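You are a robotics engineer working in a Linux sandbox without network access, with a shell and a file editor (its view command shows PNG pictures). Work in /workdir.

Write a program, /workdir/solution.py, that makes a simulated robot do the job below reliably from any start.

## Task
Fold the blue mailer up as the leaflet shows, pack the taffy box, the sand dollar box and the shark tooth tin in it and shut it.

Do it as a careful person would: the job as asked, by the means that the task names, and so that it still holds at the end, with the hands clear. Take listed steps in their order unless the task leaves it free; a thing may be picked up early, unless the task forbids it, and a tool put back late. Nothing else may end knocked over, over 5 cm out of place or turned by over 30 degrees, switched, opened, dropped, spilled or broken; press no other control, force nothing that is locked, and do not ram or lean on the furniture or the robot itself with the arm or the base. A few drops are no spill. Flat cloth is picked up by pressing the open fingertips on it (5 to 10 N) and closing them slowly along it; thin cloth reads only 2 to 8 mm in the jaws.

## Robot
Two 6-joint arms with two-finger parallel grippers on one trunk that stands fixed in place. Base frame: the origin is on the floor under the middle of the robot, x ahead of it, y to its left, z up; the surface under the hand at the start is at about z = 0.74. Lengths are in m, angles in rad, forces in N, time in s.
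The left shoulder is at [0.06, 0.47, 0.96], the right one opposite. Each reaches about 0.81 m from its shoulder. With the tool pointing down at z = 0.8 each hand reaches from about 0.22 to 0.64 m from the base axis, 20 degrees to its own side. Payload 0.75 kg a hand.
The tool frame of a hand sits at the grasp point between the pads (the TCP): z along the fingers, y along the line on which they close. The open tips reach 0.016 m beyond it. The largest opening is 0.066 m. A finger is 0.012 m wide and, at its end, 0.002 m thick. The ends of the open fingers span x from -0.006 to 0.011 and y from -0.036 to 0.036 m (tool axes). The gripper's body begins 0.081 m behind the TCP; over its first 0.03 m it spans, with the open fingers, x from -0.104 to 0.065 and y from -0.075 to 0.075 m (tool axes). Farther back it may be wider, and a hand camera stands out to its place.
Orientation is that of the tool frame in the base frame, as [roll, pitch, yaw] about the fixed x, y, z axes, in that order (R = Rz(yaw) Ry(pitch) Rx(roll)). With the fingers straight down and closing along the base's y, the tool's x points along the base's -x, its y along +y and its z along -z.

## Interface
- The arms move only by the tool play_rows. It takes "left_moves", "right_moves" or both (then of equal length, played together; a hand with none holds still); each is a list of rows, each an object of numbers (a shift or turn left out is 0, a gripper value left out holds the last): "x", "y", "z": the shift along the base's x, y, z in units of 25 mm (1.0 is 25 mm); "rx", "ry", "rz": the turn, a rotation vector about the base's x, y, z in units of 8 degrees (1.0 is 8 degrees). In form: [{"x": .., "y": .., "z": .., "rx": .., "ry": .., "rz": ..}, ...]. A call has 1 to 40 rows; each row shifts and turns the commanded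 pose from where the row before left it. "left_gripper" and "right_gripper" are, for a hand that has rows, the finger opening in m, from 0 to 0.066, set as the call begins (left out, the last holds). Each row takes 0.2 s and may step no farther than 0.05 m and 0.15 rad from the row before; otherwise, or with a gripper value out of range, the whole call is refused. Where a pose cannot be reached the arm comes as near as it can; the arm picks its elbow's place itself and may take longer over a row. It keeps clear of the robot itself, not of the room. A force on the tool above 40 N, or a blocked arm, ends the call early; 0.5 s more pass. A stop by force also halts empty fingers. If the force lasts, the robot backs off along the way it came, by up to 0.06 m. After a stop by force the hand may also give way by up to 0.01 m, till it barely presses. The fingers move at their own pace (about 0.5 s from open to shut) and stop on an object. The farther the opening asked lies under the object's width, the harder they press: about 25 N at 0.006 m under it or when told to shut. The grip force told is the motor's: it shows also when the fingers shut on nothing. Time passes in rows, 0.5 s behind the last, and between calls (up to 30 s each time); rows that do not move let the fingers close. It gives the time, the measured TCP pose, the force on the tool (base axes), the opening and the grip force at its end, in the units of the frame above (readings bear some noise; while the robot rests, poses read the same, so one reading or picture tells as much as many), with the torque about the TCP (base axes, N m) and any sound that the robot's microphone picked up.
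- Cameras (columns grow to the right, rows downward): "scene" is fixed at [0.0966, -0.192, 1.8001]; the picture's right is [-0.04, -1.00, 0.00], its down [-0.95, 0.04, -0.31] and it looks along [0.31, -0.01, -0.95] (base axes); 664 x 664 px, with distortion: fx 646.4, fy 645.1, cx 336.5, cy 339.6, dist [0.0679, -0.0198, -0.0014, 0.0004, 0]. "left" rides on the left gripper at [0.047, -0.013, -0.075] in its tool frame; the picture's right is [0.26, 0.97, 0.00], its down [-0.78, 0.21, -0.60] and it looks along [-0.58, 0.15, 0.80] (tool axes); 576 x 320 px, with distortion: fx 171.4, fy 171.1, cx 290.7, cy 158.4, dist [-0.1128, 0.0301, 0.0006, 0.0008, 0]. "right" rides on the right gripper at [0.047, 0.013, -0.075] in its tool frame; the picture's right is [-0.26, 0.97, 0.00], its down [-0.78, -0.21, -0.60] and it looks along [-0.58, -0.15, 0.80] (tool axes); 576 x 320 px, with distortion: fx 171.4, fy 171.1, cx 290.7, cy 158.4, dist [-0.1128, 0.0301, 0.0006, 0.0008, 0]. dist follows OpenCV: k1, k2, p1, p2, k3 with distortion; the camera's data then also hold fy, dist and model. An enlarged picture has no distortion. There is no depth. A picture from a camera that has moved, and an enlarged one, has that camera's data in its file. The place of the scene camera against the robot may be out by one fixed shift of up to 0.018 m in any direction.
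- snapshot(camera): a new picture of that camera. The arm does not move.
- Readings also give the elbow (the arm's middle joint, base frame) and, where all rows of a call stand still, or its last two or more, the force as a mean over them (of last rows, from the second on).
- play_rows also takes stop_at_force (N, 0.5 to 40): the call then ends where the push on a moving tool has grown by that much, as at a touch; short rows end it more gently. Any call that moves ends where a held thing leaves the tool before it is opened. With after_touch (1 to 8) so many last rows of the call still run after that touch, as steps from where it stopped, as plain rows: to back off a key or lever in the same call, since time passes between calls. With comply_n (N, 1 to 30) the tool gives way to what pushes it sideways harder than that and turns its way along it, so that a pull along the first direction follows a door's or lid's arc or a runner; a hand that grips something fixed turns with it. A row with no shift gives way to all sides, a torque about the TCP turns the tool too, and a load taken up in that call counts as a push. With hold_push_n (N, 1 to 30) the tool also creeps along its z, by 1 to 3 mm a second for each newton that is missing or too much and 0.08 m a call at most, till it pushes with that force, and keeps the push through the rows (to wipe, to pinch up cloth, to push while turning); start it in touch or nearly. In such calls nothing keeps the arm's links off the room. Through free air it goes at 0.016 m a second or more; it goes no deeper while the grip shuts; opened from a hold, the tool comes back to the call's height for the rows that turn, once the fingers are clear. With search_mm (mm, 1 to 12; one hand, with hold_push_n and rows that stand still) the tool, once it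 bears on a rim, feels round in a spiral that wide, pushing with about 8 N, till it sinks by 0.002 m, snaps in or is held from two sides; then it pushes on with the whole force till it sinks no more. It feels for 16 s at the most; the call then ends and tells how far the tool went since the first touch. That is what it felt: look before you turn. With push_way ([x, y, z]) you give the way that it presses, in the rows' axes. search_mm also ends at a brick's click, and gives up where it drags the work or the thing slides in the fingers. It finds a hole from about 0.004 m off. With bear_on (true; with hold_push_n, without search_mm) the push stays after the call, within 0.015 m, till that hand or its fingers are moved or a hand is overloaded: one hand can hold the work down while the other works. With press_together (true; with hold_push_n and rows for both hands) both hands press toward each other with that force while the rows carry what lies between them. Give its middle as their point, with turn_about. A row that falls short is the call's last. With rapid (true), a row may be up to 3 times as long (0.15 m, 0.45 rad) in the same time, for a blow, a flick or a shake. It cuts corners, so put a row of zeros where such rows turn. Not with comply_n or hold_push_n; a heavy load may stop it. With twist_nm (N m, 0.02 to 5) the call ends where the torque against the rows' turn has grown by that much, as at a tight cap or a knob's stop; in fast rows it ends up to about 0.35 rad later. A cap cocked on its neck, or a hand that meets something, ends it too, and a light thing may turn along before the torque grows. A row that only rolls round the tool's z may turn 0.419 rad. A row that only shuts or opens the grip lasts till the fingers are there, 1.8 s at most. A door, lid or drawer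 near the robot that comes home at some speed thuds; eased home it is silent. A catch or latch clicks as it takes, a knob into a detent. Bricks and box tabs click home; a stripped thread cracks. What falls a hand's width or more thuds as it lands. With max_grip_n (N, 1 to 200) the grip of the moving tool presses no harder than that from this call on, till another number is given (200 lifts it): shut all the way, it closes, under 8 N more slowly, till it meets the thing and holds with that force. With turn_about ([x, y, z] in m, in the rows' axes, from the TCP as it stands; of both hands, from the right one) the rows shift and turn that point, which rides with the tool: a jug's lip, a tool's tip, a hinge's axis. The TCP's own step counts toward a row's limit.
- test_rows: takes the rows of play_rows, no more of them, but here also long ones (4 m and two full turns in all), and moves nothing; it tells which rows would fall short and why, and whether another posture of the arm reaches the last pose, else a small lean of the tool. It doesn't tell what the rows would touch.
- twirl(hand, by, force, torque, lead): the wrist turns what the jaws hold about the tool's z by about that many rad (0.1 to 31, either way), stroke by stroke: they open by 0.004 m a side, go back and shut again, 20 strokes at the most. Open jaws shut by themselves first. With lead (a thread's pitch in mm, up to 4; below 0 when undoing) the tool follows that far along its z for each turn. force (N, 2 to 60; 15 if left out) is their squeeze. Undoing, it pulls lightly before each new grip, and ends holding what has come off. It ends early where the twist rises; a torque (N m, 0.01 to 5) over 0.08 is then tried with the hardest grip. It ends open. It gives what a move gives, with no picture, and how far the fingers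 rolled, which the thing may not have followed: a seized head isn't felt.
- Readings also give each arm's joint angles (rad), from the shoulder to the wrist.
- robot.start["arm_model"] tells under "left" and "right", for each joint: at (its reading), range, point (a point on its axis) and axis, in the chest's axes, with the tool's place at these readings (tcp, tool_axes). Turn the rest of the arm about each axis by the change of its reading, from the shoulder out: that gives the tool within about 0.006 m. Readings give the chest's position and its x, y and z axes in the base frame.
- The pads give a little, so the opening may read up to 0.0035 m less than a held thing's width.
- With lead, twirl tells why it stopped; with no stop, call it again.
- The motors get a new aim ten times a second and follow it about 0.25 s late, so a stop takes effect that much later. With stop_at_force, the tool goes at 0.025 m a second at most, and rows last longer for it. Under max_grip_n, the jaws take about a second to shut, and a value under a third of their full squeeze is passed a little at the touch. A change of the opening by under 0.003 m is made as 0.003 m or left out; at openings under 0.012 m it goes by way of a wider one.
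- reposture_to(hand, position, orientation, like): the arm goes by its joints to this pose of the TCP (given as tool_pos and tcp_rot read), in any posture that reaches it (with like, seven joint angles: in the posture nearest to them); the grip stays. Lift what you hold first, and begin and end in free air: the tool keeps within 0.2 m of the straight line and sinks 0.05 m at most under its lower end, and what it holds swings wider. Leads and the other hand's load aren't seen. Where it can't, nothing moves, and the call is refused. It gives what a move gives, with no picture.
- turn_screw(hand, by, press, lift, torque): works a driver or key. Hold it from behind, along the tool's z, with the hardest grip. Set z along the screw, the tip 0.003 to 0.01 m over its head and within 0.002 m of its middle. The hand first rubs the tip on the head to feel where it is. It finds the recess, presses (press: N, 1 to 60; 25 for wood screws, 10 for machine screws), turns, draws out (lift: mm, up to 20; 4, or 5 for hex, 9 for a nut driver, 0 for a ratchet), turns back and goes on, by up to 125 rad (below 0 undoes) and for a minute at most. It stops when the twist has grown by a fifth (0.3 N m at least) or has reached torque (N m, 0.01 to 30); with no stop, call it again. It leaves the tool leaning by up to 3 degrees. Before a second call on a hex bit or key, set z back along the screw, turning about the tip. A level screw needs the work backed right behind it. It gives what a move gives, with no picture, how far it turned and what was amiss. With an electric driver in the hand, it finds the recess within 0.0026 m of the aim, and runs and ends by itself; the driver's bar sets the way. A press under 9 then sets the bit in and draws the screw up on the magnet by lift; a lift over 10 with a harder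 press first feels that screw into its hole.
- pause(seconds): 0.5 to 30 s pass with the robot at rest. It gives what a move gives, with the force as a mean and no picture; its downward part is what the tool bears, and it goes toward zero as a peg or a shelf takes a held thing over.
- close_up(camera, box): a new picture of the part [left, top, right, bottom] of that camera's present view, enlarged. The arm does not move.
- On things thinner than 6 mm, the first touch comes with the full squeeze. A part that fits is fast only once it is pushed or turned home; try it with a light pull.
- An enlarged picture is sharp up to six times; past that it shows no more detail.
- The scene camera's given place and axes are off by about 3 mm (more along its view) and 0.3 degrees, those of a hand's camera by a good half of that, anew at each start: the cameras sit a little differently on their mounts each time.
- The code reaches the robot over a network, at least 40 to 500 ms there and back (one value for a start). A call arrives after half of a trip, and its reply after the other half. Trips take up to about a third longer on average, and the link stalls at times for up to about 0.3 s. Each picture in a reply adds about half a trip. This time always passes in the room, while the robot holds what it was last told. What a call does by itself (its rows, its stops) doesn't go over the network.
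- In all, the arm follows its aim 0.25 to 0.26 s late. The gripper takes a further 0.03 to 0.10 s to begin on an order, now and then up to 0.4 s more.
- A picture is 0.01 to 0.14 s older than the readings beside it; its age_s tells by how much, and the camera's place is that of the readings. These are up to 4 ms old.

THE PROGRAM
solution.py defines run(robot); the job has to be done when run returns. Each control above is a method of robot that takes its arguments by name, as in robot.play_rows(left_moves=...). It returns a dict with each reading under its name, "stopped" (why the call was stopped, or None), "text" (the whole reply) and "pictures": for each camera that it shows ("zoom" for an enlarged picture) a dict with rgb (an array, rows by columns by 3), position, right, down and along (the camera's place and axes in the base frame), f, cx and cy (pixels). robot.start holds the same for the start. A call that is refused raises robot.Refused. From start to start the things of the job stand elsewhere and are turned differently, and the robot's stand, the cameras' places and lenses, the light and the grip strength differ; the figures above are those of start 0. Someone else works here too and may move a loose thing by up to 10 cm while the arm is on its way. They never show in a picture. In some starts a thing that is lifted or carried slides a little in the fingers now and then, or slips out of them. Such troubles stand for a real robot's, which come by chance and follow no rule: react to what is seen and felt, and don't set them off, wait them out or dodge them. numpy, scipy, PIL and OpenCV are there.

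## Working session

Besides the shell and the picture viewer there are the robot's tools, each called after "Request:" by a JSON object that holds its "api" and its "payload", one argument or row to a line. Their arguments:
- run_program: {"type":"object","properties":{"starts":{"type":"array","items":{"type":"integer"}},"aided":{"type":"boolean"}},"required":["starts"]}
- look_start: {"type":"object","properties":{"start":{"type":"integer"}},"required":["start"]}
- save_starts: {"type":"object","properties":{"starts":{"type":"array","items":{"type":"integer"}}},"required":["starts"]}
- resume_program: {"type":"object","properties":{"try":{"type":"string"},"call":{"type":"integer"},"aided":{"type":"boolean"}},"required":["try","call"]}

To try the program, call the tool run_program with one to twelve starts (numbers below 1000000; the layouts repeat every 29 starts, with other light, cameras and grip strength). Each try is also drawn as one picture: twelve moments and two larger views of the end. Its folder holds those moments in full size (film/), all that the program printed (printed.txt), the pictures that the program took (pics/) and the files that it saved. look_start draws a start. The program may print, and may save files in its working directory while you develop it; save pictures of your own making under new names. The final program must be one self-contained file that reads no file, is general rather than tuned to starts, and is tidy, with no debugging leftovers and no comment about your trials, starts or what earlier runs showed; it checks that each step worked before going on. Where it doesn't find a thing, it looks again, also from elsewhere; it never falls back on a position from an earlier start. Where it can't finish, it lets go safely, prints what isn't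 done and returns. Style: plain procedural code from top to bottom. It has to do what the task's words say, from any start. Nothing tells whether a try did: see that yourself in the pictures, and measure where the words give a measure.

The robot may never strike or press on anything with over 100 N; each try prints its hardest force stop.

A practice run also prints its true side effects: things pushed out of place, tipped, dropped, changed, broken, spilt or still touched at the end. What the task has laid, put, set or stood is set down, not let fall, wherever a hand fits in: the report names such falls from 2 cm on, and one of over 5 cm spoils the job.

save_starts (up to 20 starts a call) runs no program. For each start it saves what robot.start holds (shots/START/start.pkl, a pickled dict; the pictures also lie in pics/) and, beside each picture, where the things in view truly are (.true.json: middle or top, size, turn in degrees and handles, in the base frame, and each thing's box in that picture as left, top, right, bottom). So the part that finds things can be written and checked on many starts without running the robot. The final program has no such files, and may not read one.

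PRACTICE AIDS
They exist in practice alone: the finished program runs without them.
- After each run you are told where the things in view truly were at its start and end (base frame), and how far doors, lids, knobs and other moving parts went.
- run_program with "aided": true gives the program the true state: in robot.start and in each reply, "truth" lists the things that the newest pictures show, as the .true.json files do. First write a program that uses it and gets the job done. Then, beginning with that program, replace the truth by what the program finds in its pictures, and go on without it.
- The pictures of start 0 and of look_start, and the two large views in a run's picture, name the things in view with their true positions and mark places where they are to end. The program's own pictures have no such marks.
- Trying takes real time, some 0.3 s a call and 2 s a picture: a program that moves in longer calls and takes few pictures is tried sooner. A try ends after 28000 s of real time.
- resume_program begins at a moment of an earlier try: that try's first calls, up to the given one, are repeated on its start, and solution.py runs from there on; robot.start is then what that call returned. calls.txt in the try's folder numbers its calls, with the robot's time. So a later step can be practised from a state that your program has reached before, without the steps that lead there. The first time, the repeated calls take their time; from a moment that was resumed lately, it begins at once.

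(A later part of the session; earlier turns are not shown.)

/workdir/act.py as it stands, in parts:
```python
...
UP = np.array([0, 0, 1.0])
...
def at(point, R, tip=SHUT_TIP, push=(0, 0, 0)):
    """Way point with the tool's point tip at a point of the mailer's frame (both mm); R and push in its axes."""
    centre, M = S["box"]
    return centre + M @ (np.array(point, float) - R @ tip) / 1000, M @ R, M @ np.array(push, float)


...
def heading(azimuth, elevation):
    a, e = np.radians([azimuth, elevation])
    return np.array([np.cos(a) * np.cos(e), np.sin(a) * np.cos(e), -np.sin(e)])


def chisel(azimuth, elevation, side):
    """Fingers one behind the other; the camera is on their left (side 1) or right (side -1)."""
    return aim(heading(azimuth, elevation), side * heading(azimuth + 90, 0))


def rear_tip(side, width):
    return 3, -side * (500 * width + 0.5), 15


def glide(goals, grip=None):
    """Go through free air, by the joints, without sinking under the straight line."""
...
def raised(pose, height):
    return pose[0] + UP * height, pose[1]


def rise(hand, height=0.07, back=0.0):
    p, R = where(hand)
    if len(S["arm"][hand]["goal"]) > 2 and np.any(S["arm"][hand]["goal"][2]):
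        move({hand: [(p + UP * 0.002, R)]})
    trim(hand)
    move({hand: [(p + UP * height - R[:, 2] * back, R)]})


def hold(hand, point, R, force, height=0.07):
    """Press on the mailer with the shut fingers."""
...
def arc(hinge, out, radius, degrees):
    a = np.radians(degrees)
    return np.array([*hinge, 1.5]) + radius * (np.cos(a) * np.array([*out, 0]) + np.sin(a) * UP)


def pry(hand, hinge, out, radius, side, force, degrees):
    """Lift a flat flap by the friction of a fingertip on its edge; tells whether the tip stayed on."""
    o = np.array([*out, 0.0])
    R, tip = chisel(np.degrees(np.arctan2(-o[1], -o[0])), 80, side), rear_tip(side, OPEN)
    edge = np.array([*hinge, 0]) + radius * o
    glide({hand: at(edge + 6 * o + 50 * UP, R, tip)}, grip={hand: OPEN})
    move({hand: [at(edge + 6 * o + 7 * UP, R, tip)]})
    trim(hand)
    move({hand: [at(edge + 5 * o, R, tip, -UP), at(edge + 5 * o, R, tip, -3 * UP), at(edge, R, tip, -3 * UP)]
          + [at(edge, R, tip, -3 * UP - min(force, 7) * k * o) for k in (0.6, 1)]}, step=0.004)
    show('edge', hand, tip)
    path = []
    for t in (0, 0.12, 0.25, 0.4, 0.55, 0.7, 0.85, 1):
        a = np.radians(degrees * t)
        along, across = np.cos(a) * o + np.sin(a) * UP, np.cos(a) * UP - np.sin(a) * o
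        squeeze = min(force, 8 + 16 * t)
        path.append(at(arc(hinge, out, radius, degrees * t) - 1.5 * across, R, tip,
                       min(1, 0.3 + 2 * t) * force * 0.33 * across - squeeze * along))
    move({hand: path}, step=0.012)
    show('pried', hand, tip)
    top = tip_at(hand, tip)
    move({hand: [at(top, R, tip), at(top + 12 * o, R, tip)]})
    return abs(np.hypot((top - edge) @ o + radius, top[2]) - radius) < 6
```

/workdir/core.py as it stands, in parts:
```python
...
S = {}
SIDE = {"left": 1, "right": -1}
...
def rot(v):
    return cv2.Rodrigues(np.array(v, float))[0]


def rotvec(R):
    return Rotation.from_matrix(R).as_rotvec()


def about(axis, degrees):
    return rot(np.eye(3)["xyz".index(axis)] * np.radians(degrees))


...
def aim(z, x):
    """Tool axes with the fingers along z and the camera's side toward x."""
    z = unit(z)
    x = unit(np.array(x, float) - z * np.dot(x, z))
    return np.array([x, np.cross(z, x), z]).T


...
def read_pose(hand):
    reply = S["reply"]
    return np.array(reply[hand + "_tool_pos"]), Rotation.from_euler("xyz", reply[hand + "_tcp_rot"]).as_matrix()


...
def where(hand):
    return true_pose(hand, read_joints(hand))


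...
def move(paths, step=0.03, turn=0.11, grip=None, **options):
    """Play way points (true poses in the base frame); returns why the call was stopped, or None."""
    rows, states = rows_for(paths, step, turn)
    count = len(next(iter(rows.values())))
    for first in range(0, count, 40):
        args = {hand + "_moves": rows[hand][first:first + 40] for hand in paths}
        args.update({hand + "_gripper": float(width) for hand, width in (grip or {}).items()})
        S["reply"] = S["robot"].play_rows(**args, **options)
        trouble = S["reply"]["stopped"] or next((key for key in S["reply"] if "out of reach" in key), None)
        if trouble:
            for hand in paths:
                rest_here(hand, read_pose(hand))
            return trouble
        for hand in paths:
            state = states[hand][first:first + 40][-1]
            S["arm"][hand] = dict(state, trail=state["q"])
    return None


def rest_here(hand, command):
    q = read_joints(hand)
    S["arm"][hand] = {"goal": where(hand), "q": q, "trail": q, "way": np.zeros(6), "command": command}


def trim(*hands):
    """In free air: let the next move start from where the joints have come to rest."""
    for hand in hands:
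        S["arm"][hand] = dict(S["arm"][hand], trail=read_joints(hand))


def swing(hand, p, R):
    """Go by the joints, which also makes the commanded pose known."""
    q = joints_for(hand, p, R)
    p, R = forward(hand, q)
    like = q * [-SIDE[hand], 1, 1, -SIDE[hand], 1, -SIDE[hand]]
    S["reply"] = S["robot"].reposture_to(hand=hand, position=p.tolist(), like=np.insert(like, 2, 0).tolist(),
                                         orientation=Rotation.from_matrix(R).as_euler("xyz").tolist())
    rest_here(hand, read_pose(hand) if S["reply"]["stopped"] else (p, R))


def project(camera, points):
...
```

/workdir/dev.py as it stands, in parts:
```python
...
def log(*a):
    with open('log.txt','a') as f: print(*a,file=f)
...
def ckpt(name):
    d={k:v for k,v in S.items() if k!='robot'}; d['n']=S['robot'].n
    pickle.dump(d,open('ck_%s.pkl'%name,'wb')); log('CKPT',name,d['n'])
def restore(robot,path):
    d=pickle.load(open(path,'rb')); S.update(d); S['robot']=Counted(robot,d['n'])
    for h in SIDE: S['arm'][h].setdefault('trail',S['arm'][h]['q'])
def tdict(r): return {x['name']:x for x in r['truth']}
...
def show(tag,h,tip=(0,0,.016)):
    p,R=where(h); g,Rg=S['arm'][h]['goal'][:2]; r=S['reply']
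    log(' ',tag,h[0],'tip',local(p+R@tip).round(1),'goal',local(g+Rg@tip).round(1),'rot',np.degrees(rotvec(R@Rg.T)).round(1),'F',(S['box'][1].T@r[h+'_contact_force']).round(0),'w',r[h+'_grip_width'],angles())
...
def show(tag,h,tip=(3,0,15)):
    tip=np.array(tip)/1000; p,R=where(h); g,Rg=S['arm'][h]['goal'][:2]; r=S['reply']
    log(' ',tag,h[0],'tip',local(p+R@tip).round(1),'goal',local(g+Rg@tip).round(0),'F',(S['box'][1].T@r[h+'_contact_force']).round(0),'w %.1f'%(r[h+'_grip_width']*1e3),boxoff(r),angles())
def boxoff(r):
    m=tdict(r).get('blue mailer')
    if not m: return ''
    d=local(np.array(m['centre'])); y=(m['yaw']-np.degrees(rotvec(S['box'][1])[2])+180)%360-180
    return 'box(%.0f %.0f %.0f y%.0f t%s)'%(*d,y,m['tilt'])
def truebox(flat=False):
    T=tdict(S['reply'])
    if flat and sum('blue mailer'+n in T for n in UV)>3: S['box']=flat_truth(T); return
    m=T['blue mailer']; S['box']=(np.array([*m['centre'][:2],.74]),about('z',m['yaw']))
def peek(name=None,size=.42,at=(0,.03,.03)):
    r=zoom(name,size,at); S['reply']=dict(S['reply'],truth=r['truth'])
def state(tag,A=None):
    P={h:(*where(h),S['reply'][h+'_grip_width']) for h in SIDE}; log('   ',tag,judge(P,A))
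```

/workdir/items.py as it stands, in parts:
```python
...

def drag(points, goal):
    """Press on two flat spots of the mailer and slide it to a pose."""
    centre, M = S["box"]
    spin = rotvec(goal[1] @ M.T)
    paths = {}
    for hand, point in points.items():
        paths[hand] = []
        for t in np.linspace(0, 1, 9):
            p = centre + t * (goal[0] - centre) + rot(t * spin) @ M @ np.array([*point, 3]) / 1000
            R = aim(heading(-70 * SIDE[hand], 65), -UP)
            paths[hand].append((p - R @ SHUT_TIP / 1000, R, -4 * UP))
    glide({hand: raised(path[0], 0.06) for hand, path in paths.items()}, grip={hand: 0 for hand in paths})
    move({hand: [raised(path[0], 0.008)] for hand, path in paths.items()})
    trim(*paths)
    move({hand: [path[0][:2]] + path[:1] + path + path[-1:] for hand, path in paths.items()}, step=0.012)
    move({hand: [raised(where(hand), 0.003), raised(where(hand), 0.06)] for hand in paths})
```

Request:
{"api": "resume_program", "payload": {
  "try": "runs/008_start219",
  "call": 43,
  "aided": true
}}

```text
start 219: the program ran to its end; ended at 145 s after 52 calls; force stops 0; side effects: none; picture: runs/018_start219/film.png
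truly, at the start (base frame, m): blue mailer middle [0.371, -0.011, 0.741], turned -85.0 degrees; taffy box middle [0.487, 0.23, 0.748], turned 107.0 degrees; blue mailer inside top [0.375, -0.011, 0.743], turned -85.0 degrees; sand dollar box middle [0.391, -0.309, 0.748], turned -140.0 degrees; shark tooth tin middle [0.523, -0.211, 0.748], turned 101.0 degrees; blue mailer left wall top middle [0.359, 0.138, 0.741], turned to -0.0 degrees (shut 90.0, open 0.0); blue mailer left outer wall middle [0.362, 0.106, 0.741], turned to -0.0 degrees (shut 90.0, open 0.0); blue mailer left back ear middle [0.441, 0.103, 0.741], turned to 0.0 degrees (shut 90.0, open 0.0); blue mailer left inner wall middle [0.356, 0.17, 0.741], turned to -0.0 degrees (shut 90.0, open 0.0); blue mailer left front ear middle [0.284, 0.089, 0.741], turned to -0.0 degrees (shut 90.0, open 0.0); blue mailer left lid wing middle [0.522, 0.1, 0.741], turned to 0.0 degrees (shut 90.0, open 0.0); blue mailer back wall middle [0.452, -0.004, 0.741], turned to -0.0 degrees (shut 90.0, open 0.0); blue mailer front wall middle [0.292, -0.018, 0.741], turned to 0.0 degrees (shut 90.0, open 0.0); blue mailer lid middle [0.53, 0.002, 0.741], turned to -0.0 degrees (shut 90.0, open 0.0); blue mailer right front ear middle [0.302, -0.125, 0.741], turned to -0.0 degrees (shut 90.0, open 0.0); blue mailer right wall top middle [0.384, -0.16, 0.741], turned to -0.0 degrees (shut 90.0, open 0.0)
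truly, at the end (base frame, m): blue mailer middle [0.395, 0.032, 0.742], turned -171.0 degrees; blue mailer inside top [0.396, 0.028, 0.743], turned -171.0 degrees; sand dollar box middle [0.343, -0.431, 0.748], turned -180.0 degrees; shark tooth tin middle [0.459, -0.432, 0.748], turned 75.0 degrees; blue mailer front wall middle [0.383, 0.111, 0.742], turned to -0.0 degrees (shut 90.0, open 0.0); blue mailer back wall middle [0.407, -0.048, 0.742], turned to -0.0 degrees (shut 90.0, open 0.0); blue mailer lid middle [0.419, -0.126, 0.742], turned to 0.0 degrees (shut 90.0, open 0.0); blue mailer right back ear middle [0.301, -0.062, 0.742], turned to 0.0 degrees (shut 90.0, open 0.0); blue mailer right lid wing middle [0.322, -0.141, 0.742], turned to 0.0 degrees (shut 90.0, open 0.0); blue mailer right front ear middle [0.277, 0.094, 0.742], turned to 0.1 degrees (shut 90.0, open 0.0); blue mailer left front ear middle [0.49, 0.126, 0.742], turned to 0.0 degrees (shut 90.0, open 0.0); blue mailer left back ear middle [0.513, -0.03, 0.742], turned to 0.0 degrees (shut 90.0, open 0.0); blue mailer left lid wing middle [0.516, -0.111, 0.742], turned to 0.0 degrees (shut 90.0, open 0.0); blue mailer tuck flap middle [0.43, -0.2, 0.742], turned to 0.0 degrees (shut 90.0, open 0.0); blue mailer right outer wall middle [0.279, 0.015, 0.742], turned to 0.0 degrees (shut 90.0, open 0.0); blue mailer left outer wall middle [0.511, 0.05, 0.742], turned to 0.0 degrees (shut 90.0, open 0.0)
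truly, parts that move: blue mailer left wall top turns from 90 (shut) to 0 (open) degrees: -0 at the start, -0 to 0.2 on the way, 0.2 at the end; blue mailer left outer wall turns from 90 (shut) to 0 (open) degrees: -0 at the start, -0 to -0 on the way, 0 at the end; blue mailer left back ear turns from 90 (shut) to 0 (open) degrees: 0 at the start, 0 to 0 on the way, 0 at the end; blue mailer left inner wall turns from 90 (shut) to 0 (open) degrees: -0 at the start, -0 to -0 on the way, 0 at the end; blue mailer left front ear turns from 90 (shut) to 0 (open) degrees: -0 at the start, -0 to -0 on the way, 0 at the end; blue mailer left lid wing turns from 90 (shut) to 0 (open) degrees: 0 at the start, 0 to 0 on the way, 0 at the end; blue mailer back wall turns from 90 (shut) to 0 (open) degrees: -0 at the start, -0 to -0 on the way, -0 at the end; blue mailer front wall turns from 90 (shut) to 0 (open) degrees: 0 at the start, 0 to 0.1 on the way, -0 at the end
```

```bash
cd /workdir && ./V 1 600
```

```text
None box d(-0 -0 1) yaw 0 tilt 0 
  gripped l tip [-230.3  133.9    2.9] goal [-231.  135.    5.] F [3. 5. 5.] w 44.5 box(-0 -0 1 y0 t0) 
  put l tip [-427.2   84.5    5.6] goal [-425.   85.    5.] F [-1. -2.  4.] w 44.3 box(-0 -0 1 y0 t0) 
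  gripped r tip [298.6  -6.    3.6] goal [298.  -6.   5.] F [ 1. -2.  4.] w 51.0 box(-0 -0 1 y0 t0) 
  put r tip [415.1 -65.8   5.1] goal [415. -67.   5.] F [0. 4. 5.] w 51.0 box(-0 -0 1 y0 t0) 
  gripped r tip [212.2 134.2   1.8] goal [212. 134.   5.] F [-0.  2.  4.] w 52.2 box(-0 -0 1 y0 t0) 
  put r tip [426.   50.3   2.5] goal [425.  53.   5.] F [ 1. -7.  5.] w 52.2 box(-0 -0 1 y0 t0) 
None box d(-0 -0 1) yaw 0 tilt 0 
[ 0.3714 -0.011   0.74  ] [ -0.      -0.     -94.8038]
None box d(-40 25 2) yaw -34 tilt 0 
[0.3926 0.0309 0.74  ] [  0.       0.     -61.4456]
None box d(0 16 2) yaw -37 tilt 0 
[0.4067 0.0235 0.74  ] [  0.       0.     -24.2334]
None box d(6 -16 2) yaw -13 tilt 0 
[0.3946 0.036  0.74  ] [  0.       0.     -10.8751]
A box d(0 4 2) yaw -2 tilt 0 
CKPT A 95
```

```bash
cd /workdir && python3 - <<'EOF'
s=open('items.py').read()
i=s.index('def drag(')
s=s[:i]+'''def drag(points, goal):
    """Press on two flat spots of the mailer and slide it to a pose."""
    centre, M = S["box"]
    spin = rotvec(goal[1] @ M.T)
    paths = {}
    for hand, point in points.items():
        R = aim(heading(-70 * SIDE[hand], 65), -UP)
        track = np.array([centre + t * (goal[0] - centre) + rot(t * spin) @ M @ np.array([*point, 3]) / 1000
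                          for t in np.linspace(0, 1, 9)]) - R @ (8, 0, 15) / 1000
        ways = np.gradient(track, axis=0)
        paths[hand] = [(p, R, 2 * way / max(np.linalg.norm(way), 0.001) - 3 * UP) for p, way in zip(track, ways)]
    glide({hand: raised(path[0], 0.06) for hand, path in paths.items()}, grip={hand: 0 for hand in paths})
    move({hand: [raised(path[0], 0.008)] for hand, path in paths.items()})
    trim(*paths)
    move({hand: [path[0][:2], (*path[0][:2], -3 * UP)] for hand, path in paths.items()})
    slip = {hand: (where(hand)[0] - path[0][0]) * [1, 1, 0] for hand, path in paths.items()}
    move({hand: [(p + slip[hand], R, push) for p, R, push in path] for hand, path in paths.items()}, step=0.012)
    for _ in range(3):
        miss = {hand: (path[-1][0] + slip[hand] - where(hand)[0]) * [1, 1, 0] for hand, path in paths.items()}
        log('  miss',[(m*1e3).round(1) for m in miss.values()],boxoff(S['reply']))
        if max(map(np.linalg.norm, miss.values())) < 0.004:
            break
        now = {hand: S["arm"][hand]["goal"] for hand in paths}
        move({hand: [(p + miss[hand], R, push)] for hand, (p, R, push) in now.items()}, step=0.006)
    move({hand: [raised(where(hand), 0.003), raised(where(hand), 0.06)] for hand in paths})
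'''
open('items.py','w').write(s)
EOF
cat > e7.py <<'EOF'
def run(robot):
    restore(robot,'/workdir/runs/018_start219/ck_A.pkl'); S['reply']=robot.start
    for goal in ((np.array([.39,.0,.74]),about('z',-135)),(np.array([.39,.04,.74]),about('z',180))):
      for k in range(2):
        peek(None,.7); truebox(True); c,M=S['box']; sp=rotvec(goal[1]@M.T); log(c,np.degrees(sp))
        if abs(sp[2])<.03 and np.linalg.norm(c-goal[0])<.008: break
        f=min(1,.9/abs(sp[2])); g=(goal[0],rot(sp*f)@M); Mm=rot(sp*f/2)@M
        C=np.array([(0,-90),(0,100),(0,170),(120,0),(-120,0),(110,-80),(-110,-80),(105,80),(-105,80),(60,150),(-60,150)])
        W=C@Mm[:2,:2].T
        drag({h:C[np.argmin(np.linalg.norm(W-[-10,130*SIDE[h]],axis=1))] for h in SIDE},g)
    peek('A',.9); truebox(True); log(S['box'][0]); ckpt('A')
EOF
./mk core.py dev.py see.py geo.py act.py items.py e7.py
```

```text
(no output)
```

Request:
{"api": "resume_program", "payload": {
  "try": "runs/018_start219",
  "call": 95,
  "aided": true
}}

```text
start 219: the program ran to its end; ended at 182 s after 28 calls; force stops 0; side effects: none; picture: runs/019_start219/film.png
truly, at the start (base frame, m): blue mailer middle [0.371, -0.011, 0.741], turned -85.0 degrees; taffy box middle [0.487, 0.23, 0.748], turned 107.0 degrees; blue mailer inside top [0.375, -0.011, 0.743], turned -85.0 degrees; sand dollar box middle [0.391, -0.309, 0.748], turned -140.0 degrees; shark tooth tin middle [0.523, -0.211, 0.748], turned 101.0 degrees; blue mailer left wall top middle [0.359, 0.138, 0.741], turned to -0.0 degrees (shut 90.0, open 0.0); blue mailer left outer wall middle [0.362, 0.106, 0.741], turned to -0.0 degrees (shut 90.0, open 0.0); blue mailer left back ear middle [0.441, 0.103, 0.741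], turned to 0.0 degrees (shut 90.0, open 0.0); blue mailer left inner wall middle [0.356, 0.17, 0.741], turned to -0.0 degrees (shut 90.0, open 0.0); blue mailer left front ear middle [0.284, 0.089, 0.741], turned to -0.0 degrees (shut 90.0, open 0.0); blue mailer left lid wing middle [0.522, 0.1, 0.741], turned to 0.0 degrees (shut 90.0, open 0.0); blue mailer back wall middle [0.452, -0.004, 0.741], turned to -0.0 degrees (shut 90.0, open 0.0); blue mailer front wall middle [0.292, -0.018, 0.741], turned to 0.0 degrees (shut 90.0, open 0.0); blue mailer lid middle [0.53, 0.002, 0.741], turned to -0.0 degrees (shut 90.0, open 0.0); blue mailer right front ear middle [0.302, -0.125, 0.741], turned to -0.0 degrees (shut 90.0, open 0.0); blue mailer right wall top middle [0.384, -0.16, 0.741], turned to -0.0 degrees (shut 90.0, open 0.0)
truly, at the end (base frame, m): blue mailer middle [0.393, 0.039, 0.742], turned -172.0 degrees; taffy box middle [0.42, 0.422, 0.748], turned 90.0 degrees; blue mailer inside top [0.393, 0.035, 0.743], turned -172.0 degrees; sand dollar box middle [0.343, -0.431, 0.748], turned -180.0 degrees; shark tooth tin middle [0.459, -0.432, 0.748], turned 75.0 degrees; blue mailer front wall middle [0.382, 0.118, 0.742], turned to -0.0 degrees (shut 90.0, open 0.0); blue mailer right lid wing middle [0.317, -0.133, 0.742], turned to 0.0 degrees (shut 90.0, open 0.0); blue mailer right back ear middle [0.297, -0.054, 0.742], turned to 0.0 degrees (shut 90.0, open 0.0); blue mailer lid middle [0.414, -0.119, 0.742], turned to -0.0 degrees (shut 90.0, open 0.0); blue mailer left front ear middle [0.489, 0.132, 0.742], turned to 0.0 degrees (shut 90.0, open 0.0); blue mailer back wall middle [0.404, -0.041, 0.742], turned to -0.0 degrees (shut 90.0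, open 0.0); blue mailer right front ear middle [0.276, 0.103, 0.742], turned to 0.1 degrees (shut 90.0, open 0.0); blue mailer tuck flap middle [0.424, -0.194, 0.742], turned to 0.0 degrees (shut 90.0, open 0.0); blue mailer left outer wall middle [0.509, 0.055, 0.742], turned to 0.0 degrees (shut 90.0, open 0.0); blue mailer right outer wall middle [0.276, 0.023, 0.742], turned to 0.0 degrees (shut 90.0, open 0.0); blue mailer right wall top middle [0.244, 0.019, 0.742], turned to 0.2 degrees (shut 90.0, open 0.0)
truly, parts that move: blue mailer left wall top turns from 90 (shut) to 0 (open) degrees: -0 at the start, -0 to 0.2 on the way, 0.2 at the end; blue mailer left outer wall turns from 90 (shut) to 0 (open) degrees: -0 at the start, -0 to -0 on the way, 0 at the end; blue mailer left back ear turns from 90 (shut) to 0 (open) degrees: 0 at the start, 0 to 0 on the way, 0 at the end; blue mailer left inner wall turns from 90 (shut) to 0 (open) degrees: -0 at the start, -0 to -0 on the way, 0 at the end; blue mailer left front ear turns from 90 (shut) to 0 (open) degrees: -0 at the start, -0 to -0 on the way, 0 at the end; blue mailer left lid wing turns from 90 (shut) to 0 (open) degrees: 0 at the start, 0 to 0 on the way, 0 at the end; blue mailer back wall turns from 90 (shut) to 0 (open) degrees: -0 at the start, -0 to -0 on the way, -0 at the end; blue mailer front wall turns from 90 (shut) to 0 (open) degrees: 0 at the start, 0 to 0.1 on the way, -0 at the end
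```

```bash
cd /workdir && ./V 1 600
```

```text
None box d(0 0 2) yaw 0 tilt 0 
[0.3952 0.0321 0.74  ] [ 0.      0.     36.4688]
  miss [array([-0.3, -1.2, -0. ]), array([-1.1,  1.2, -0. ])] box(-15 22 2 y18 t0)
None box d(-15 22 2) yaw 18 tilt 0 
[0.4132 0.0119 0.74  ] [ 0.      0.     18.0905]
  miss [array([-0.4, -1.1, -0. ]), array([-3.9,  4.1, -0. ])] box(19 2 2 y13 t0)
  miss [array([ 0.2, -0.9, -0. ]), array([-3.5,  4. , -0. ])] box(20 2 1 y13 t0)
  miss [array([ 0.4, -0.8, -0. ]), array([-2.4,  3.7, -0. ])] box(20 2 2 y13 t0)
None box d(21 3 2) yaw 12 tilt 0 
[ 0.3957 -0.0004  0.74  ] [  0.       0.     -39.5275]
  miss [array([-0.4, -1.5, -0. ]), array([-1.7,  1.8, -0. ])] box(-14 -33 2 y-22 t0)
None box d(-14 -33 2) yaw -22 tilt 0 
[0.3856 0.034  0.74  ] [  0.       0.     -17.9299]
  miss [array([ 2. ,  1.5, -0. ]), array([-0.9,  1.6, -0. ])] box(-8 -2 2 y-10 t0)
A box d(-9 -2 2) yaw -10 tilt 0 
[0.3928 0.039  0.74  ]
CKPT A 123
```

```bash
cd /workdir && cat > e8.py <<'EOF'
def run(robot):
    restore(robot,'/workdir/runs/019_start219/ck_A.pkl'); S['reply']=robot.start
    F,L,s='left','right',1
    hold(L,(22,32,3),chisel(-90,50,s),25); show('hold',L); peek(None); truebox(True)
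    hg,out=(22,-51.5),(0,-1)
    log(pry(F,hg,out,58,-s,13,30)); show('released',F); state('pry')
    R=chisel(90,50,-s); w=.036; tip=rear_tip(-s,w); o=np.array([0,-1.,0])
    glide({F:at((22,-122,25),R,tip)},grip={F:w}); move({F:[at((22,-118,8),R,tip)]}); trim(F)
    move({F:[at((22,-114,1),R,tip,-UP),at((22,-112,1),R,tip,-2*UP),at((22,-103,1),R,tip,-2*UP-3*o),at((22,-103,1),R,tip,-5*o)]},step=.004); show('under',F,tip); state('under'); peek('under',.15,(.02,-.1,.01))
    for B in ((10,20,30),(40,50,60),(70,80,90),(105,120),(135,150),(160,168),(172,)):
        P=[]
        for b in B:
            a=np.radians(b); al=np.cos(a)*o+np.sin(a)*UP; ac=np.cos(a)*UP-np.sin(a)*o
            P.append(at(arc(hg,out,51,b)-np.interp(b,(0,50),(5,1.5))*ac,R,tip,4*ac-np.interp(b,(0,60),(5,0))*al))
        move({F:P},step=.012); show('arc%d'%b,F,tip)
        if b in (90,168): state('arc'); peek('arc',.3,(0,-.03,.03))
    move({F:[at(arc(hg,out,51,b),R,tip) for b in (160,140,120,100,80,65)]+[at((22,-95,70),R,tip)]},step=.015); show('back',F,tip)
    rise(L); rise(F); peek('done',.4); truebox(True); ckpt('F')
EOF
./mk core.py dev.py see.py geo.py act.py items.py e8.py
```

```text
(no output)
```

Request:
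{"api": "resume_program", "payload": {
  "try": "runs/019_start219",
  "call": 123,
  "aided": true
}}

```text
start 219: the program ran to its end; ended at 222 s after 27 calls; force stops 1, the hardest at 40 N; side effects: none; picture: runs/020_start219/film.png
truly, at the start (base frame, m): blue mailer middle [0.371, -0.011, 0.741], turned -85.0 degrees; taffy box middle [0.487, 0.23, 0.748], turned 107.0 degrees; blue mailer inside top [0.375, -0.011, 0.743], turned -85.0 degrees; sand dollar box middle [0.391, -0.309, 0.748], turned -140.0 degrees; shark tooth tin middle [0.523, -0.211, 0.748], turned 101.0 degrees; blue mailer left wall top middle [0.359, 0.138, 0.741], turned to -0.0 degrees (shut 90.0, open 0.0); blue mailer left outer wall middle [0.362, 0.106, 0.741], turned to -0.0 degrees (shut 90.0, open 0.0); blue mailer left back ear middle [0.441, 0.103, 0.741], turned to 0.0 degrees (shut 90.0, open 0.0); blue mailer left inner wall middle [0.356, 0.17, 0.741], turned to -0.0 degrees (shut 90.0, open 0.0); blue mailer left front ear middle [0.284, 0.089, 0.741], turned to -0.0 degrees (shut 90.0, open 0.0); blue mailer left lid wing middle [0.522, 0.1, 0.741], turned to 0.0 degrees (shut 90.0, open 0.0); blue mailer back wall middle [0.452, -0.004, 0.741], turned to -0.0 degrees (shut 90.0, open 0.0); blue mailer front wall middle [0.292, -0.018, 0.741], turned to 0.0 degrees (shut 90.0, open 0.0); blue mailer lid middle [0.53, 0.002, 0.741], turned to -0.0 degrees (shut 90.0, open 0.0); blue mailer right front ear middle [0.302, -0.125, 0.741], turned to -0.0 degrees (shut 90.0, open 0.0); blue mailer right wall top middle [0.384, -0.16, 0.741], turned to -0.0 degrees (shut 90.0, open 0.0)
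truly, at the end (base frame, m): blue mailer middle [0.394, 0.037, 0.741], turned -173.0 degrees; taffy box middle [0.42, 0.422, 0.748], turned 90.0 degrees; blue mailer inside top [0.394, 0.033, 0.743], turned -173.0 degrees; sand dollar box middle [0.343, -0.431, 0.748], turned -180.0 degrees; shark tooth tin middle [0.459, -0.432, 0.748], turned 75.0 degrees; blue mailer back wall middle [0.404, -0.043, 0.742], turned to 0.0 degrees (shut 90.0, open 0.0); blue mailer front wall middle [0.383, 0.116, 0.742], turned to 0.2 degrees (shut 90.0, open 0.0); blue mailer left outer wall middle [0.51, 0.052, 0.742], turned to 0.0 degrees (shut 90.0, open 0.0); blue mailer left back ear middle [0.51, -0.028, 0.742], turned to 0.0 degrees (shut 90.0, open 0.0); blue mailer right outer wall middle [0.277, 0.022, 0.742], turned to 0.1 degrees (shut 90.0, open 0.0); blue mailer right back ear middle [0.297, -0.055, 0.742], turned to 0.0 degrees (shut 90.0, open 0.0); blue mailer lid middle [0.414, -0.121, 0.742], turned to -0.0 degrees (shut 90.0, open 0.0); blue mailer left front ear middle [0.49, 0.129, 0.742], turned to 0.0 degrees (shut 90.0, open 0.0); blue mailer left wall top middle [0.542, 0.056, 0.742], turned to 0.2 degrees (shut 90.0, open 0.0); blue mailer right front ear middle [0.277, 0.101, 0.742], turned to 0.1 degrees (shut 90.0, open 0.0); blue mailer right wall top middle [0.245, 0.017, 0.742], turned to 0.2 degrees (shut 90.0, open 0.0)
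truly, parts that move: blue mailer left wall top turns from 90 (shut) to 0 (open) degrees: -0 at the start, -0 to 0.2 on the way, 0.2 at the end; blue mailer left outer wall turns from 90 (shut) to 0 (open) degrees: -0 at the start, -0 to -0 on the way, 0 at the end; blue mailer left back ear turns from 90 (shut) to 0 (open) degrees: 0 at the start, 0 to 0 on the way, 0 at the end; blue mailer left inner wall turns from 90 (shut) to 0 (open) degrees: -0 at the start, -0 to -0 on the way, 0 at the end; blue mailer left front ear turns from 90 (shut) to 0 (open) degrees: -0 at the start, -0 to -0 on the way, 0 at the end; blue mailer left lid wing turns from 90 (shut) to 0 (open) degrees: 0 at the start, 0 to 0 on the way, 0 at the end; blue mailer back wall turns from 90 (shut) to 0 (open) degrees: -0 at the start, -0 to -0 on the way, 0 at the end; blue mailer front wall turns from 90 (shut) to 0 (open) degrees: 0 at the start, 0 to 0.2 on the way, 0.2 at the end
```

```bash
cd /workdir && ./V 2 450
```

```text
  hold r tip [20.9 32.4  2.4] goal [22. 32.  3.] F [-4. -5. 28.] w 0.0 box(-0 0 1 y0 t0) 
None box d(-0 0 1) yaw 0 tilt 0 
  edge l tip [  22.  -108.2    1.5] goal [  22. -110.    0.] F [  5. -13.   2.] w 65.9 box(-0 1 1 y0 t0) 
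  STOP call 131 stopped in row 3 (right hand): the force on the tool passed its limit at 40 N (the readings are from after the
  pried l tip [  21.3 -107.1    2.2] goal [  21. -107.    2.] F [-0.  0.  1.] w 65.8 box(0 2 1 y-1 t0) 
True
  released l tip [ 18.4 -81.8  14.9] goal [ 21. -86.   8.] F [-7. 10. -5.] w 65.6 box(0 2 1 y-1 t0) 
    pry l q=[-46  34 100 -10  37 -46] reach 0.433 low 95 xmin 298 | r q=[ 45  48  86  61  36 -11] reach 0.480 low 29 xmin 320 | hands 48 rail/rail
  under l tip [ 21.8 -92.2  11.4] goal [  22. -103.    1.] F [ 2. -3. -3.] w 35.5 box(-1 2 1 y-1 t0) 
    under l q=[-37  31 119 -95  28  43] reach 0.358 low 45 xmin 288 | r q=[ 45  48  86  61  35 -11] reach 0.480 low 29 xmin 320 | hands 83 f-/f+
under box d(-1 2 1) yaw -1 tilt 0 
  arc30 l tip [ 20.5 -86.3  36.6] goal [ 22. -97.  24.] F [ 0. -2. -6.] w 35.5 box(-1 2 1 y-1 t0) 
  arc60 l tip [ 20.5 -68.   57.3] goal [ 22. -78.  45.] F [-2.  1. -5.] w 35.5 box(-1 2 1 y-1 t0) 
  arc90 l tip [ 23.  -44.5  62.9] goal [ 22. -53.  52.] F [ 5. -8.  4.] w 35.5 box(-1 2 1 y-1 t0) 
    arc l q=[-42  27 111 -73  26  14] reach 0.391 low 98 xmin 293 | r q=[ 45  48  86  61  35 -11] reach 0.480 low 29 xmin 320 | hands 47 f-/rail
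arc box d(-1 2 1) yaw -1 tilt 0 
  arc120 l tip [ 23.3 -21.5  53.4] goal [ 22. -27.  46.] F [ 5. -8.  3.] w 35.5 box(-1 2 1 y-1 t0) 
  arc150 l tip [23.2 -4.7 31.9] goal [22. -8. 28.] F [ 4. -8.  5.] w 35.5 box(-1 2 1 y-1 t0) 
  arc168 l tip [21.5 -0.2 15.1] goal [22. -2. 14.] F [ 4. -7.  6.] w 35.5 box(-1 2 1 y-1 t0) 
    arc l q=[-46  38 101 -76  23  14] reach 0.429 low 51 xmin 300 | r q=[ 45  48  86  61  35 -11] reach 0.480 low 29 xmin 321 | hands 12 f-/f+
arc box d(-1 2 1) yaw -1 tilt 0 
  arc172 l tip [21.6  0.2 12.2] goal [22. -1. 10.] F [ 5. -7.  7.] w 35.5 box(-1 2 1 y-1 t0) 
  back l tip [ 19.4 -89.9  77.5] goal [ 22. -95.  70.] F [-5.  8. -6.] w 35.5 box(-1 2 1 y-1 t0) 
done box d(-1 2 1) yaw -1 tilt 0 
CKPT F 150
```

View /workdir/m0.png

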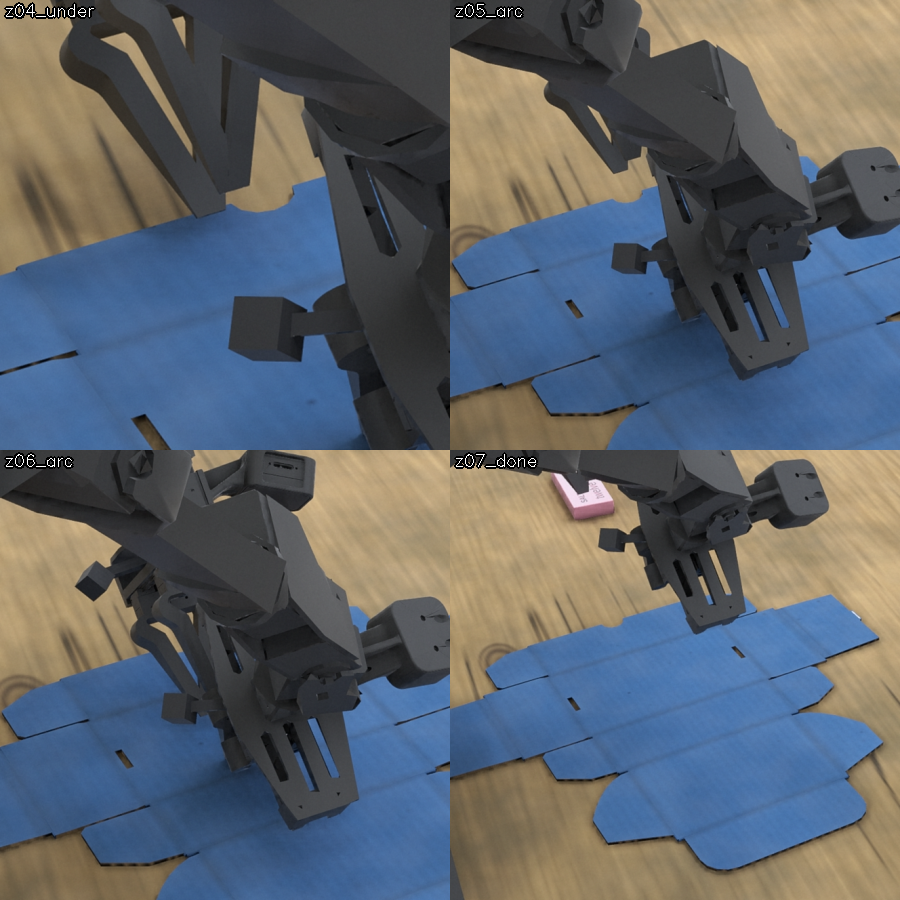

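```bash
cd /workdir && python3 - <<'EOF'
s=open('core.py').read()
s=s.replace('''            for hand in paths:
                rest_here(hand, read_pose(hand))
            return trouble
''','''            for hand in paths:
                rest_here(hand, read_pose(hand))
            S["adrift"] = set(SIDE)
            return trouble
''')
s=s.replace('''    rest_here(hand, read_pose(hand) if S["reply"]["stopped"] else (p, R))
''','''    rest_here(hand, read_pose(hand) if S["reply"]["stopped"] else (p, R))
    S["adrift"].discard(hand)
''')
s=s.replace('''arm={},
''','''arm={}, adrift=set(SIDE),
''')
open('core.py','w').write(s)
s=open('act.py').read()
s=s.replace('''    paths = {}
    spans =''','''    for hand in S["adrift"] & set(goals):
        swing(hand, *raised(where(hand), 0.03))
    paths = {}
    spans =''')
s=s.replace('''at(edge + 5 * o, R, tip, -3 * UP), at(edge, R, tip, -3 * UP)]
          + [at(edge, R, tip, -3 * UP - min(force, 7) * k * o) for k in (0.6, 1)]}, step=0.004)
''','''at(edge + 5 * o, R, tip, -4 * UP)]}, step=0.004)
    show('down', hand, tip)
    move({hand: [at(edge, R, tip, -4 * UP)] + [at(edge, R, tip, -5 * UP - min(force, 7) * k * o) for k in (0.6, 1)]}, step=0.004)
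''')
open('act.py','w').write(s)
s=open('dev.py').read()
s=s.replace("    for h in SIDE: S['arm'][h].setdefault","    S.setdefault('adrift',set())\n    for h in SIDE: S['arm'][h].setdefault")
open('dev.py','w').write(s)
EOF
sed -i 's/chisel(-90,50,s),25)/chisel(-90,50,s),17)/' e8.py; ./mk core.py dev.py see.py geo.py act.py items.py e8.py
```

```text
(no output)
```

Request:
{"api": "resume_program", "payload": {
  "try": "runs/019_start219",
  "call": 123,
  "aided": true
}}

```text
start 219: the program ran to its end; ended at 224 s after 28 calls; force stops 1, the hardest at 40 N; side effects: none; picture: runs/021_start219/film.png
truly, at the start (base frame, m): blue mailer middle [0.371, -0.011, 0.741], turned -85.0 degrees; taffy box middle [0.487, 0.23, 0.748], turned 107.0 degrees; blue mailer inside top [0.375, -0.011, 0.743], turned -85.0 degrees; sand dollar box middle [0.391, -0.309, 0.748], turned -140.0 degrees; shark tooth tin middle [0.523, -0.211, 0.748], turned 101.0 degrees; blue mailer left wall top middle [0.359, 0.138, 0.741], turned to -0.0 degrees (shut 90.0, open 0.0); blue mailer left outer wall middle [0.362, 0.106, 0.741], turned to -0.0 degrees (shut 90.0, open 0.0); blue mailer left back ear middle [0.441, 0.103, 0.741], turned to 0.0 degrees (shut 90.0, open 0.0); blue mailer left inner wall middle [0.356, 0.17, 0.741], turned to -0.0 degrees (shut 90.0, open 0.0); blue mailer left front ear middle [0.284, 0.089, 0.741], turned to -0.0 degrees (shut 90.0, open 0.0); blue mailer left lid wing middle [0.522, 0.1, 0.741], turned to 0.0 degrees (shut 90.0, open 0.0); blue mailer back wall middle [0.452, -0.004, 0.741], turned to -0.0 degrees (shut 90.0, open 0.0); blue mailer front wall middle [0.292, -0.018, 0.741], turned to 0.0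 degrees (shut 90.0, open 0.0); blue mailer lid middle [0.53, 0.002, 0.741], turned to -0.0 degrees (shut 90.0, open 0.0); blue mailer right front ear middle [0.302, -0.125, 0.741], turned to -0.0 degrees (shut 90.0, open 0.0); blue mailer right wall top middle [0.384, -0.16, 0.741], turned to -0.0 degrees (shut 90.0, open 0.0)
truly, at the end (base frame, m): blue mailer middle [0.399, 0.015, 0.742], turned -172.0 degrees; taffy box middle [0.42, 0.422, 0.748], turned 90.0 degrees; blue mailer inside top [0.4, 0.011, 0.743], turned -172.0 degrees; sand dollar box middle [0.343, -0.431, 0.748], turned -180.0 degrees; shark tooth tin middle [0.459, -0.432, 0.748], turned 75.0 degrees; blue mailer front wall middle [0.391, 0.068, 0.77], turned to 85.1 degrees (shut 90.0, open 0.0); blue mailer back wall middle [0.41, -0.065, 0.742], turned to 0.0 degrees (shut 90.0, open 0.0); blue mailer right front ear middle [0.287, 0.065, 0.768], turned to -31.4 degrees (shut 90.0, open 0.0); blue mailer right outer wall middle [0.283, -0.002, 0.742], turned to 0.1 degrees (shut 90.0, open 0.0); blue mailer left front ear middle [0.493, 0.094, 0.768], turned to -31.4 degrees (shut 90.0, open 0.0); blue mailer right back ear middle [0.304, -0.079, 0.742], turned to 0.3 degrees (shut 90.0, open 0.0); blue mailer left outer wall middle [0.515, 0.031, 0.742], turned to 0.2 degrees (shut 90.0, open 0.0); blue mailer left back ear middle [0.516, -0.049, 0.742], turned to 0.1 degrees (shut 90.0, open 0.0); blue mailer right wall top middle [0.251, -0.006, 0.742], turned to 0.2 degrees (shut 90.0, open 0.0); blue mailer lid middle [0.421, -0.143, 0.742], turned to -0.1 degrees (shut 90.0, open 0.0); blue mailer left wall top middle [0.547, 0.036, 0.742], turned to 0.2 degrees (shut 90.0, open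 0.0)
truly, parts that move: blue mailer left wall top turns from 90 (shut) to 0 (open) degrees: -0 at the start, -0 to 0.2 on the way, 0.2 at the end; blue mailer left outer wall turns from 90 (shut) to 0 (open) degrees: -0 at the start, -0 to 0.5 on the way, 0.2 at the end; blue mailer left back ear turns from 90 (shut) to 0 (open) degrees: 0 at the start, 0 to 0.1 on the way, 0.1 at the end; blue mailer left inner wall turns from 90 (shut) to 0 (open) degrees: -0 at the start, -0 to -0 on the way, -0 at the end; blue mailer left front ear turns from 90 (shut) to 0 (open) degrees: -0 at the start, -67.1 to -0 on the way, -31.4 at the end; blue mailer left lid wing turns from 90 (shut) to 0 (open) degrees: 0 at the start, 0 to 0 on the way, 0 at the end; blue mailer back wall turns from 90 (shut) to 0 (open) degrees: -0 at the start, -0 to 1.3 on the way, 0 at the end; blue mailer front wall turns from 90 (shut) to 0 (open) degrees: 0 at the start, 0 to 159.3 on the way, 85.1 at the end
```

```bash
cd /workdir && ./V 2 450
```

```text
  hold r tip [21.  32.5  2.6] goal [22. 32.  3.] F [-9. -7. 20.] w 0.0 box(-0 0 1 y0 t0) 
None box d(-0 0 1) yaw 0 tilt 0 
  down l tip [  23.5 -117.6    0.7] goal [  22. -114.    0.] F [ 5. -9. 15.] w 65.9 box(0 0 1 y0 t0) 
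  edge l tip [  22.9 -107.9    1.2] goal [  22. -109.    0.] F [  6. -13.   6.] w 65.9 box(0 1 1 y0 t0) 
  pried l tip [  21.7 -101.    25.7] goal [  22. -102.   29.] F [  0. -11.  -9.] w 65.9 box(0 3 1 y-1 t0) F=25
True
  released l tip [ 22.4 -80.   29.9] goal [ 22. -80.  31.] F [-7. 11. -6.] w 65.6 box(0 3 1 y-1 t0) F=6.2
    pry l q=[-47  33  99  -8  41 -49] reach 0.437 low 112 xmin 296 | r q=[ 45  48  87  61  36 -11] reach 0.480 low 29 xmin 320 | hands 52 f-/rail
  under l tip [  21.4 -100.3    4.5] goal [  22. -103.    1.] F [ 4. -7.  0.] w 36.0 box(0 3 1 y0 t0) F=9.7
    under l q=[-36  32 119 -94  28  43] reach 0.355 low 41 xmin 288 | r q=[ 45  48  87  61  36 -11] reach 0.480 low 29 xmin 320 | hands 88 f-/f+
under box d(0 3 1) yaw 0 tilt 0 F=10
  arc30 l tip [ 22.2 -96.   23.3] goal [ 22. -97.  24.] F [ -1.  -2. -11.] w 36.2 box(0 3 3 y0 t1) B=1.3 F=25
  arc60 l tip [ 22.1 -80.4  43.3] goal [ 22. -78.  45.] F [-1. -5. -8.] w 36.3 box(0 3 2 y0 t1) B=1.1 F=51 lO=0.3 rO=0.3
  arc90 l tip [ 22.7 -54.6  52.4] goal [ 22. -53.  52.] F [  6. -11.   3.] w 36.2 box(0 3 1 y0 t0) F=84 lO=0.3 rO=0.3
    arc l q=[-41  28 112 -74  26  16] reach 0.386 low 89 xmin 294 | r q=[ 45  48  87  61  36 -11] reach 0.479 low 29 xmin 320 | hands 56 f-/rail
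arc box d(0 3 1) yaw 0 tilt 0 F=84
  arc120 l tip [ 22.1 -28.5  45.9] goal [ 22. -27.  46.] F [  4. -11.   6.] w 35.7 box(0 3 1 y0 t0) F=116 lO=0.3 rO=0.3
  arc150 l tip [22.  -9.9 31.3] goal [22. -8. 28.] F [ 10. -19.  18.] w 35.5 box(0 3 1 y0 t0) F=144 lFE=-16 rFE=-16
  STOP call 144 stopped in row 2 (left hand): the force on the tool passed its limit at 40 N (the readings are from after the 
  arc168 l tip [20.5 -2.7 25.5] goal [20. -3. 26.] F [ 0. -1.  4.] w 35.5 box(-1 6 1 y-1 t0) F=153 lFE=-50 lO=0.5 rBE=0.3 rFE=-50 rO=0.8
    arc l q=[-46  37 102 -75  24  12] reach 0.427 low 61 xmin 303 | r q=[ 45  48  87  60  36 -10] reach 0.480 low 30 xmin 321 | hands 19 f-/f+
arc box d(-1 6 1) yaw -1 tilt 0 F=153 lFE=-50 rFE=-50 rO=1
  arc172 l tip [18.6  3.  20.5] goal [22. -1. 10.] F [ 5. -8. 10.] w 35.0 box(-3 9 1 y-1 t0) F=159 lFE=-67 lO=0.4 rBE=0.3 rFE=-67 rO=0.5
  back l tip [ 18.6 -90.9  79. ] goal [ 22. -95.  70.] F [-5.  8. -7.] w 35.5 box(-3 25 2 y0 t0) F=85 lFE=-31 rBE=0.3 rFE=-31
done box d(-3 25 2) yaw 0 tilt 0 F=85 lFE=-31 rFE=-31
CKPT F 151
```

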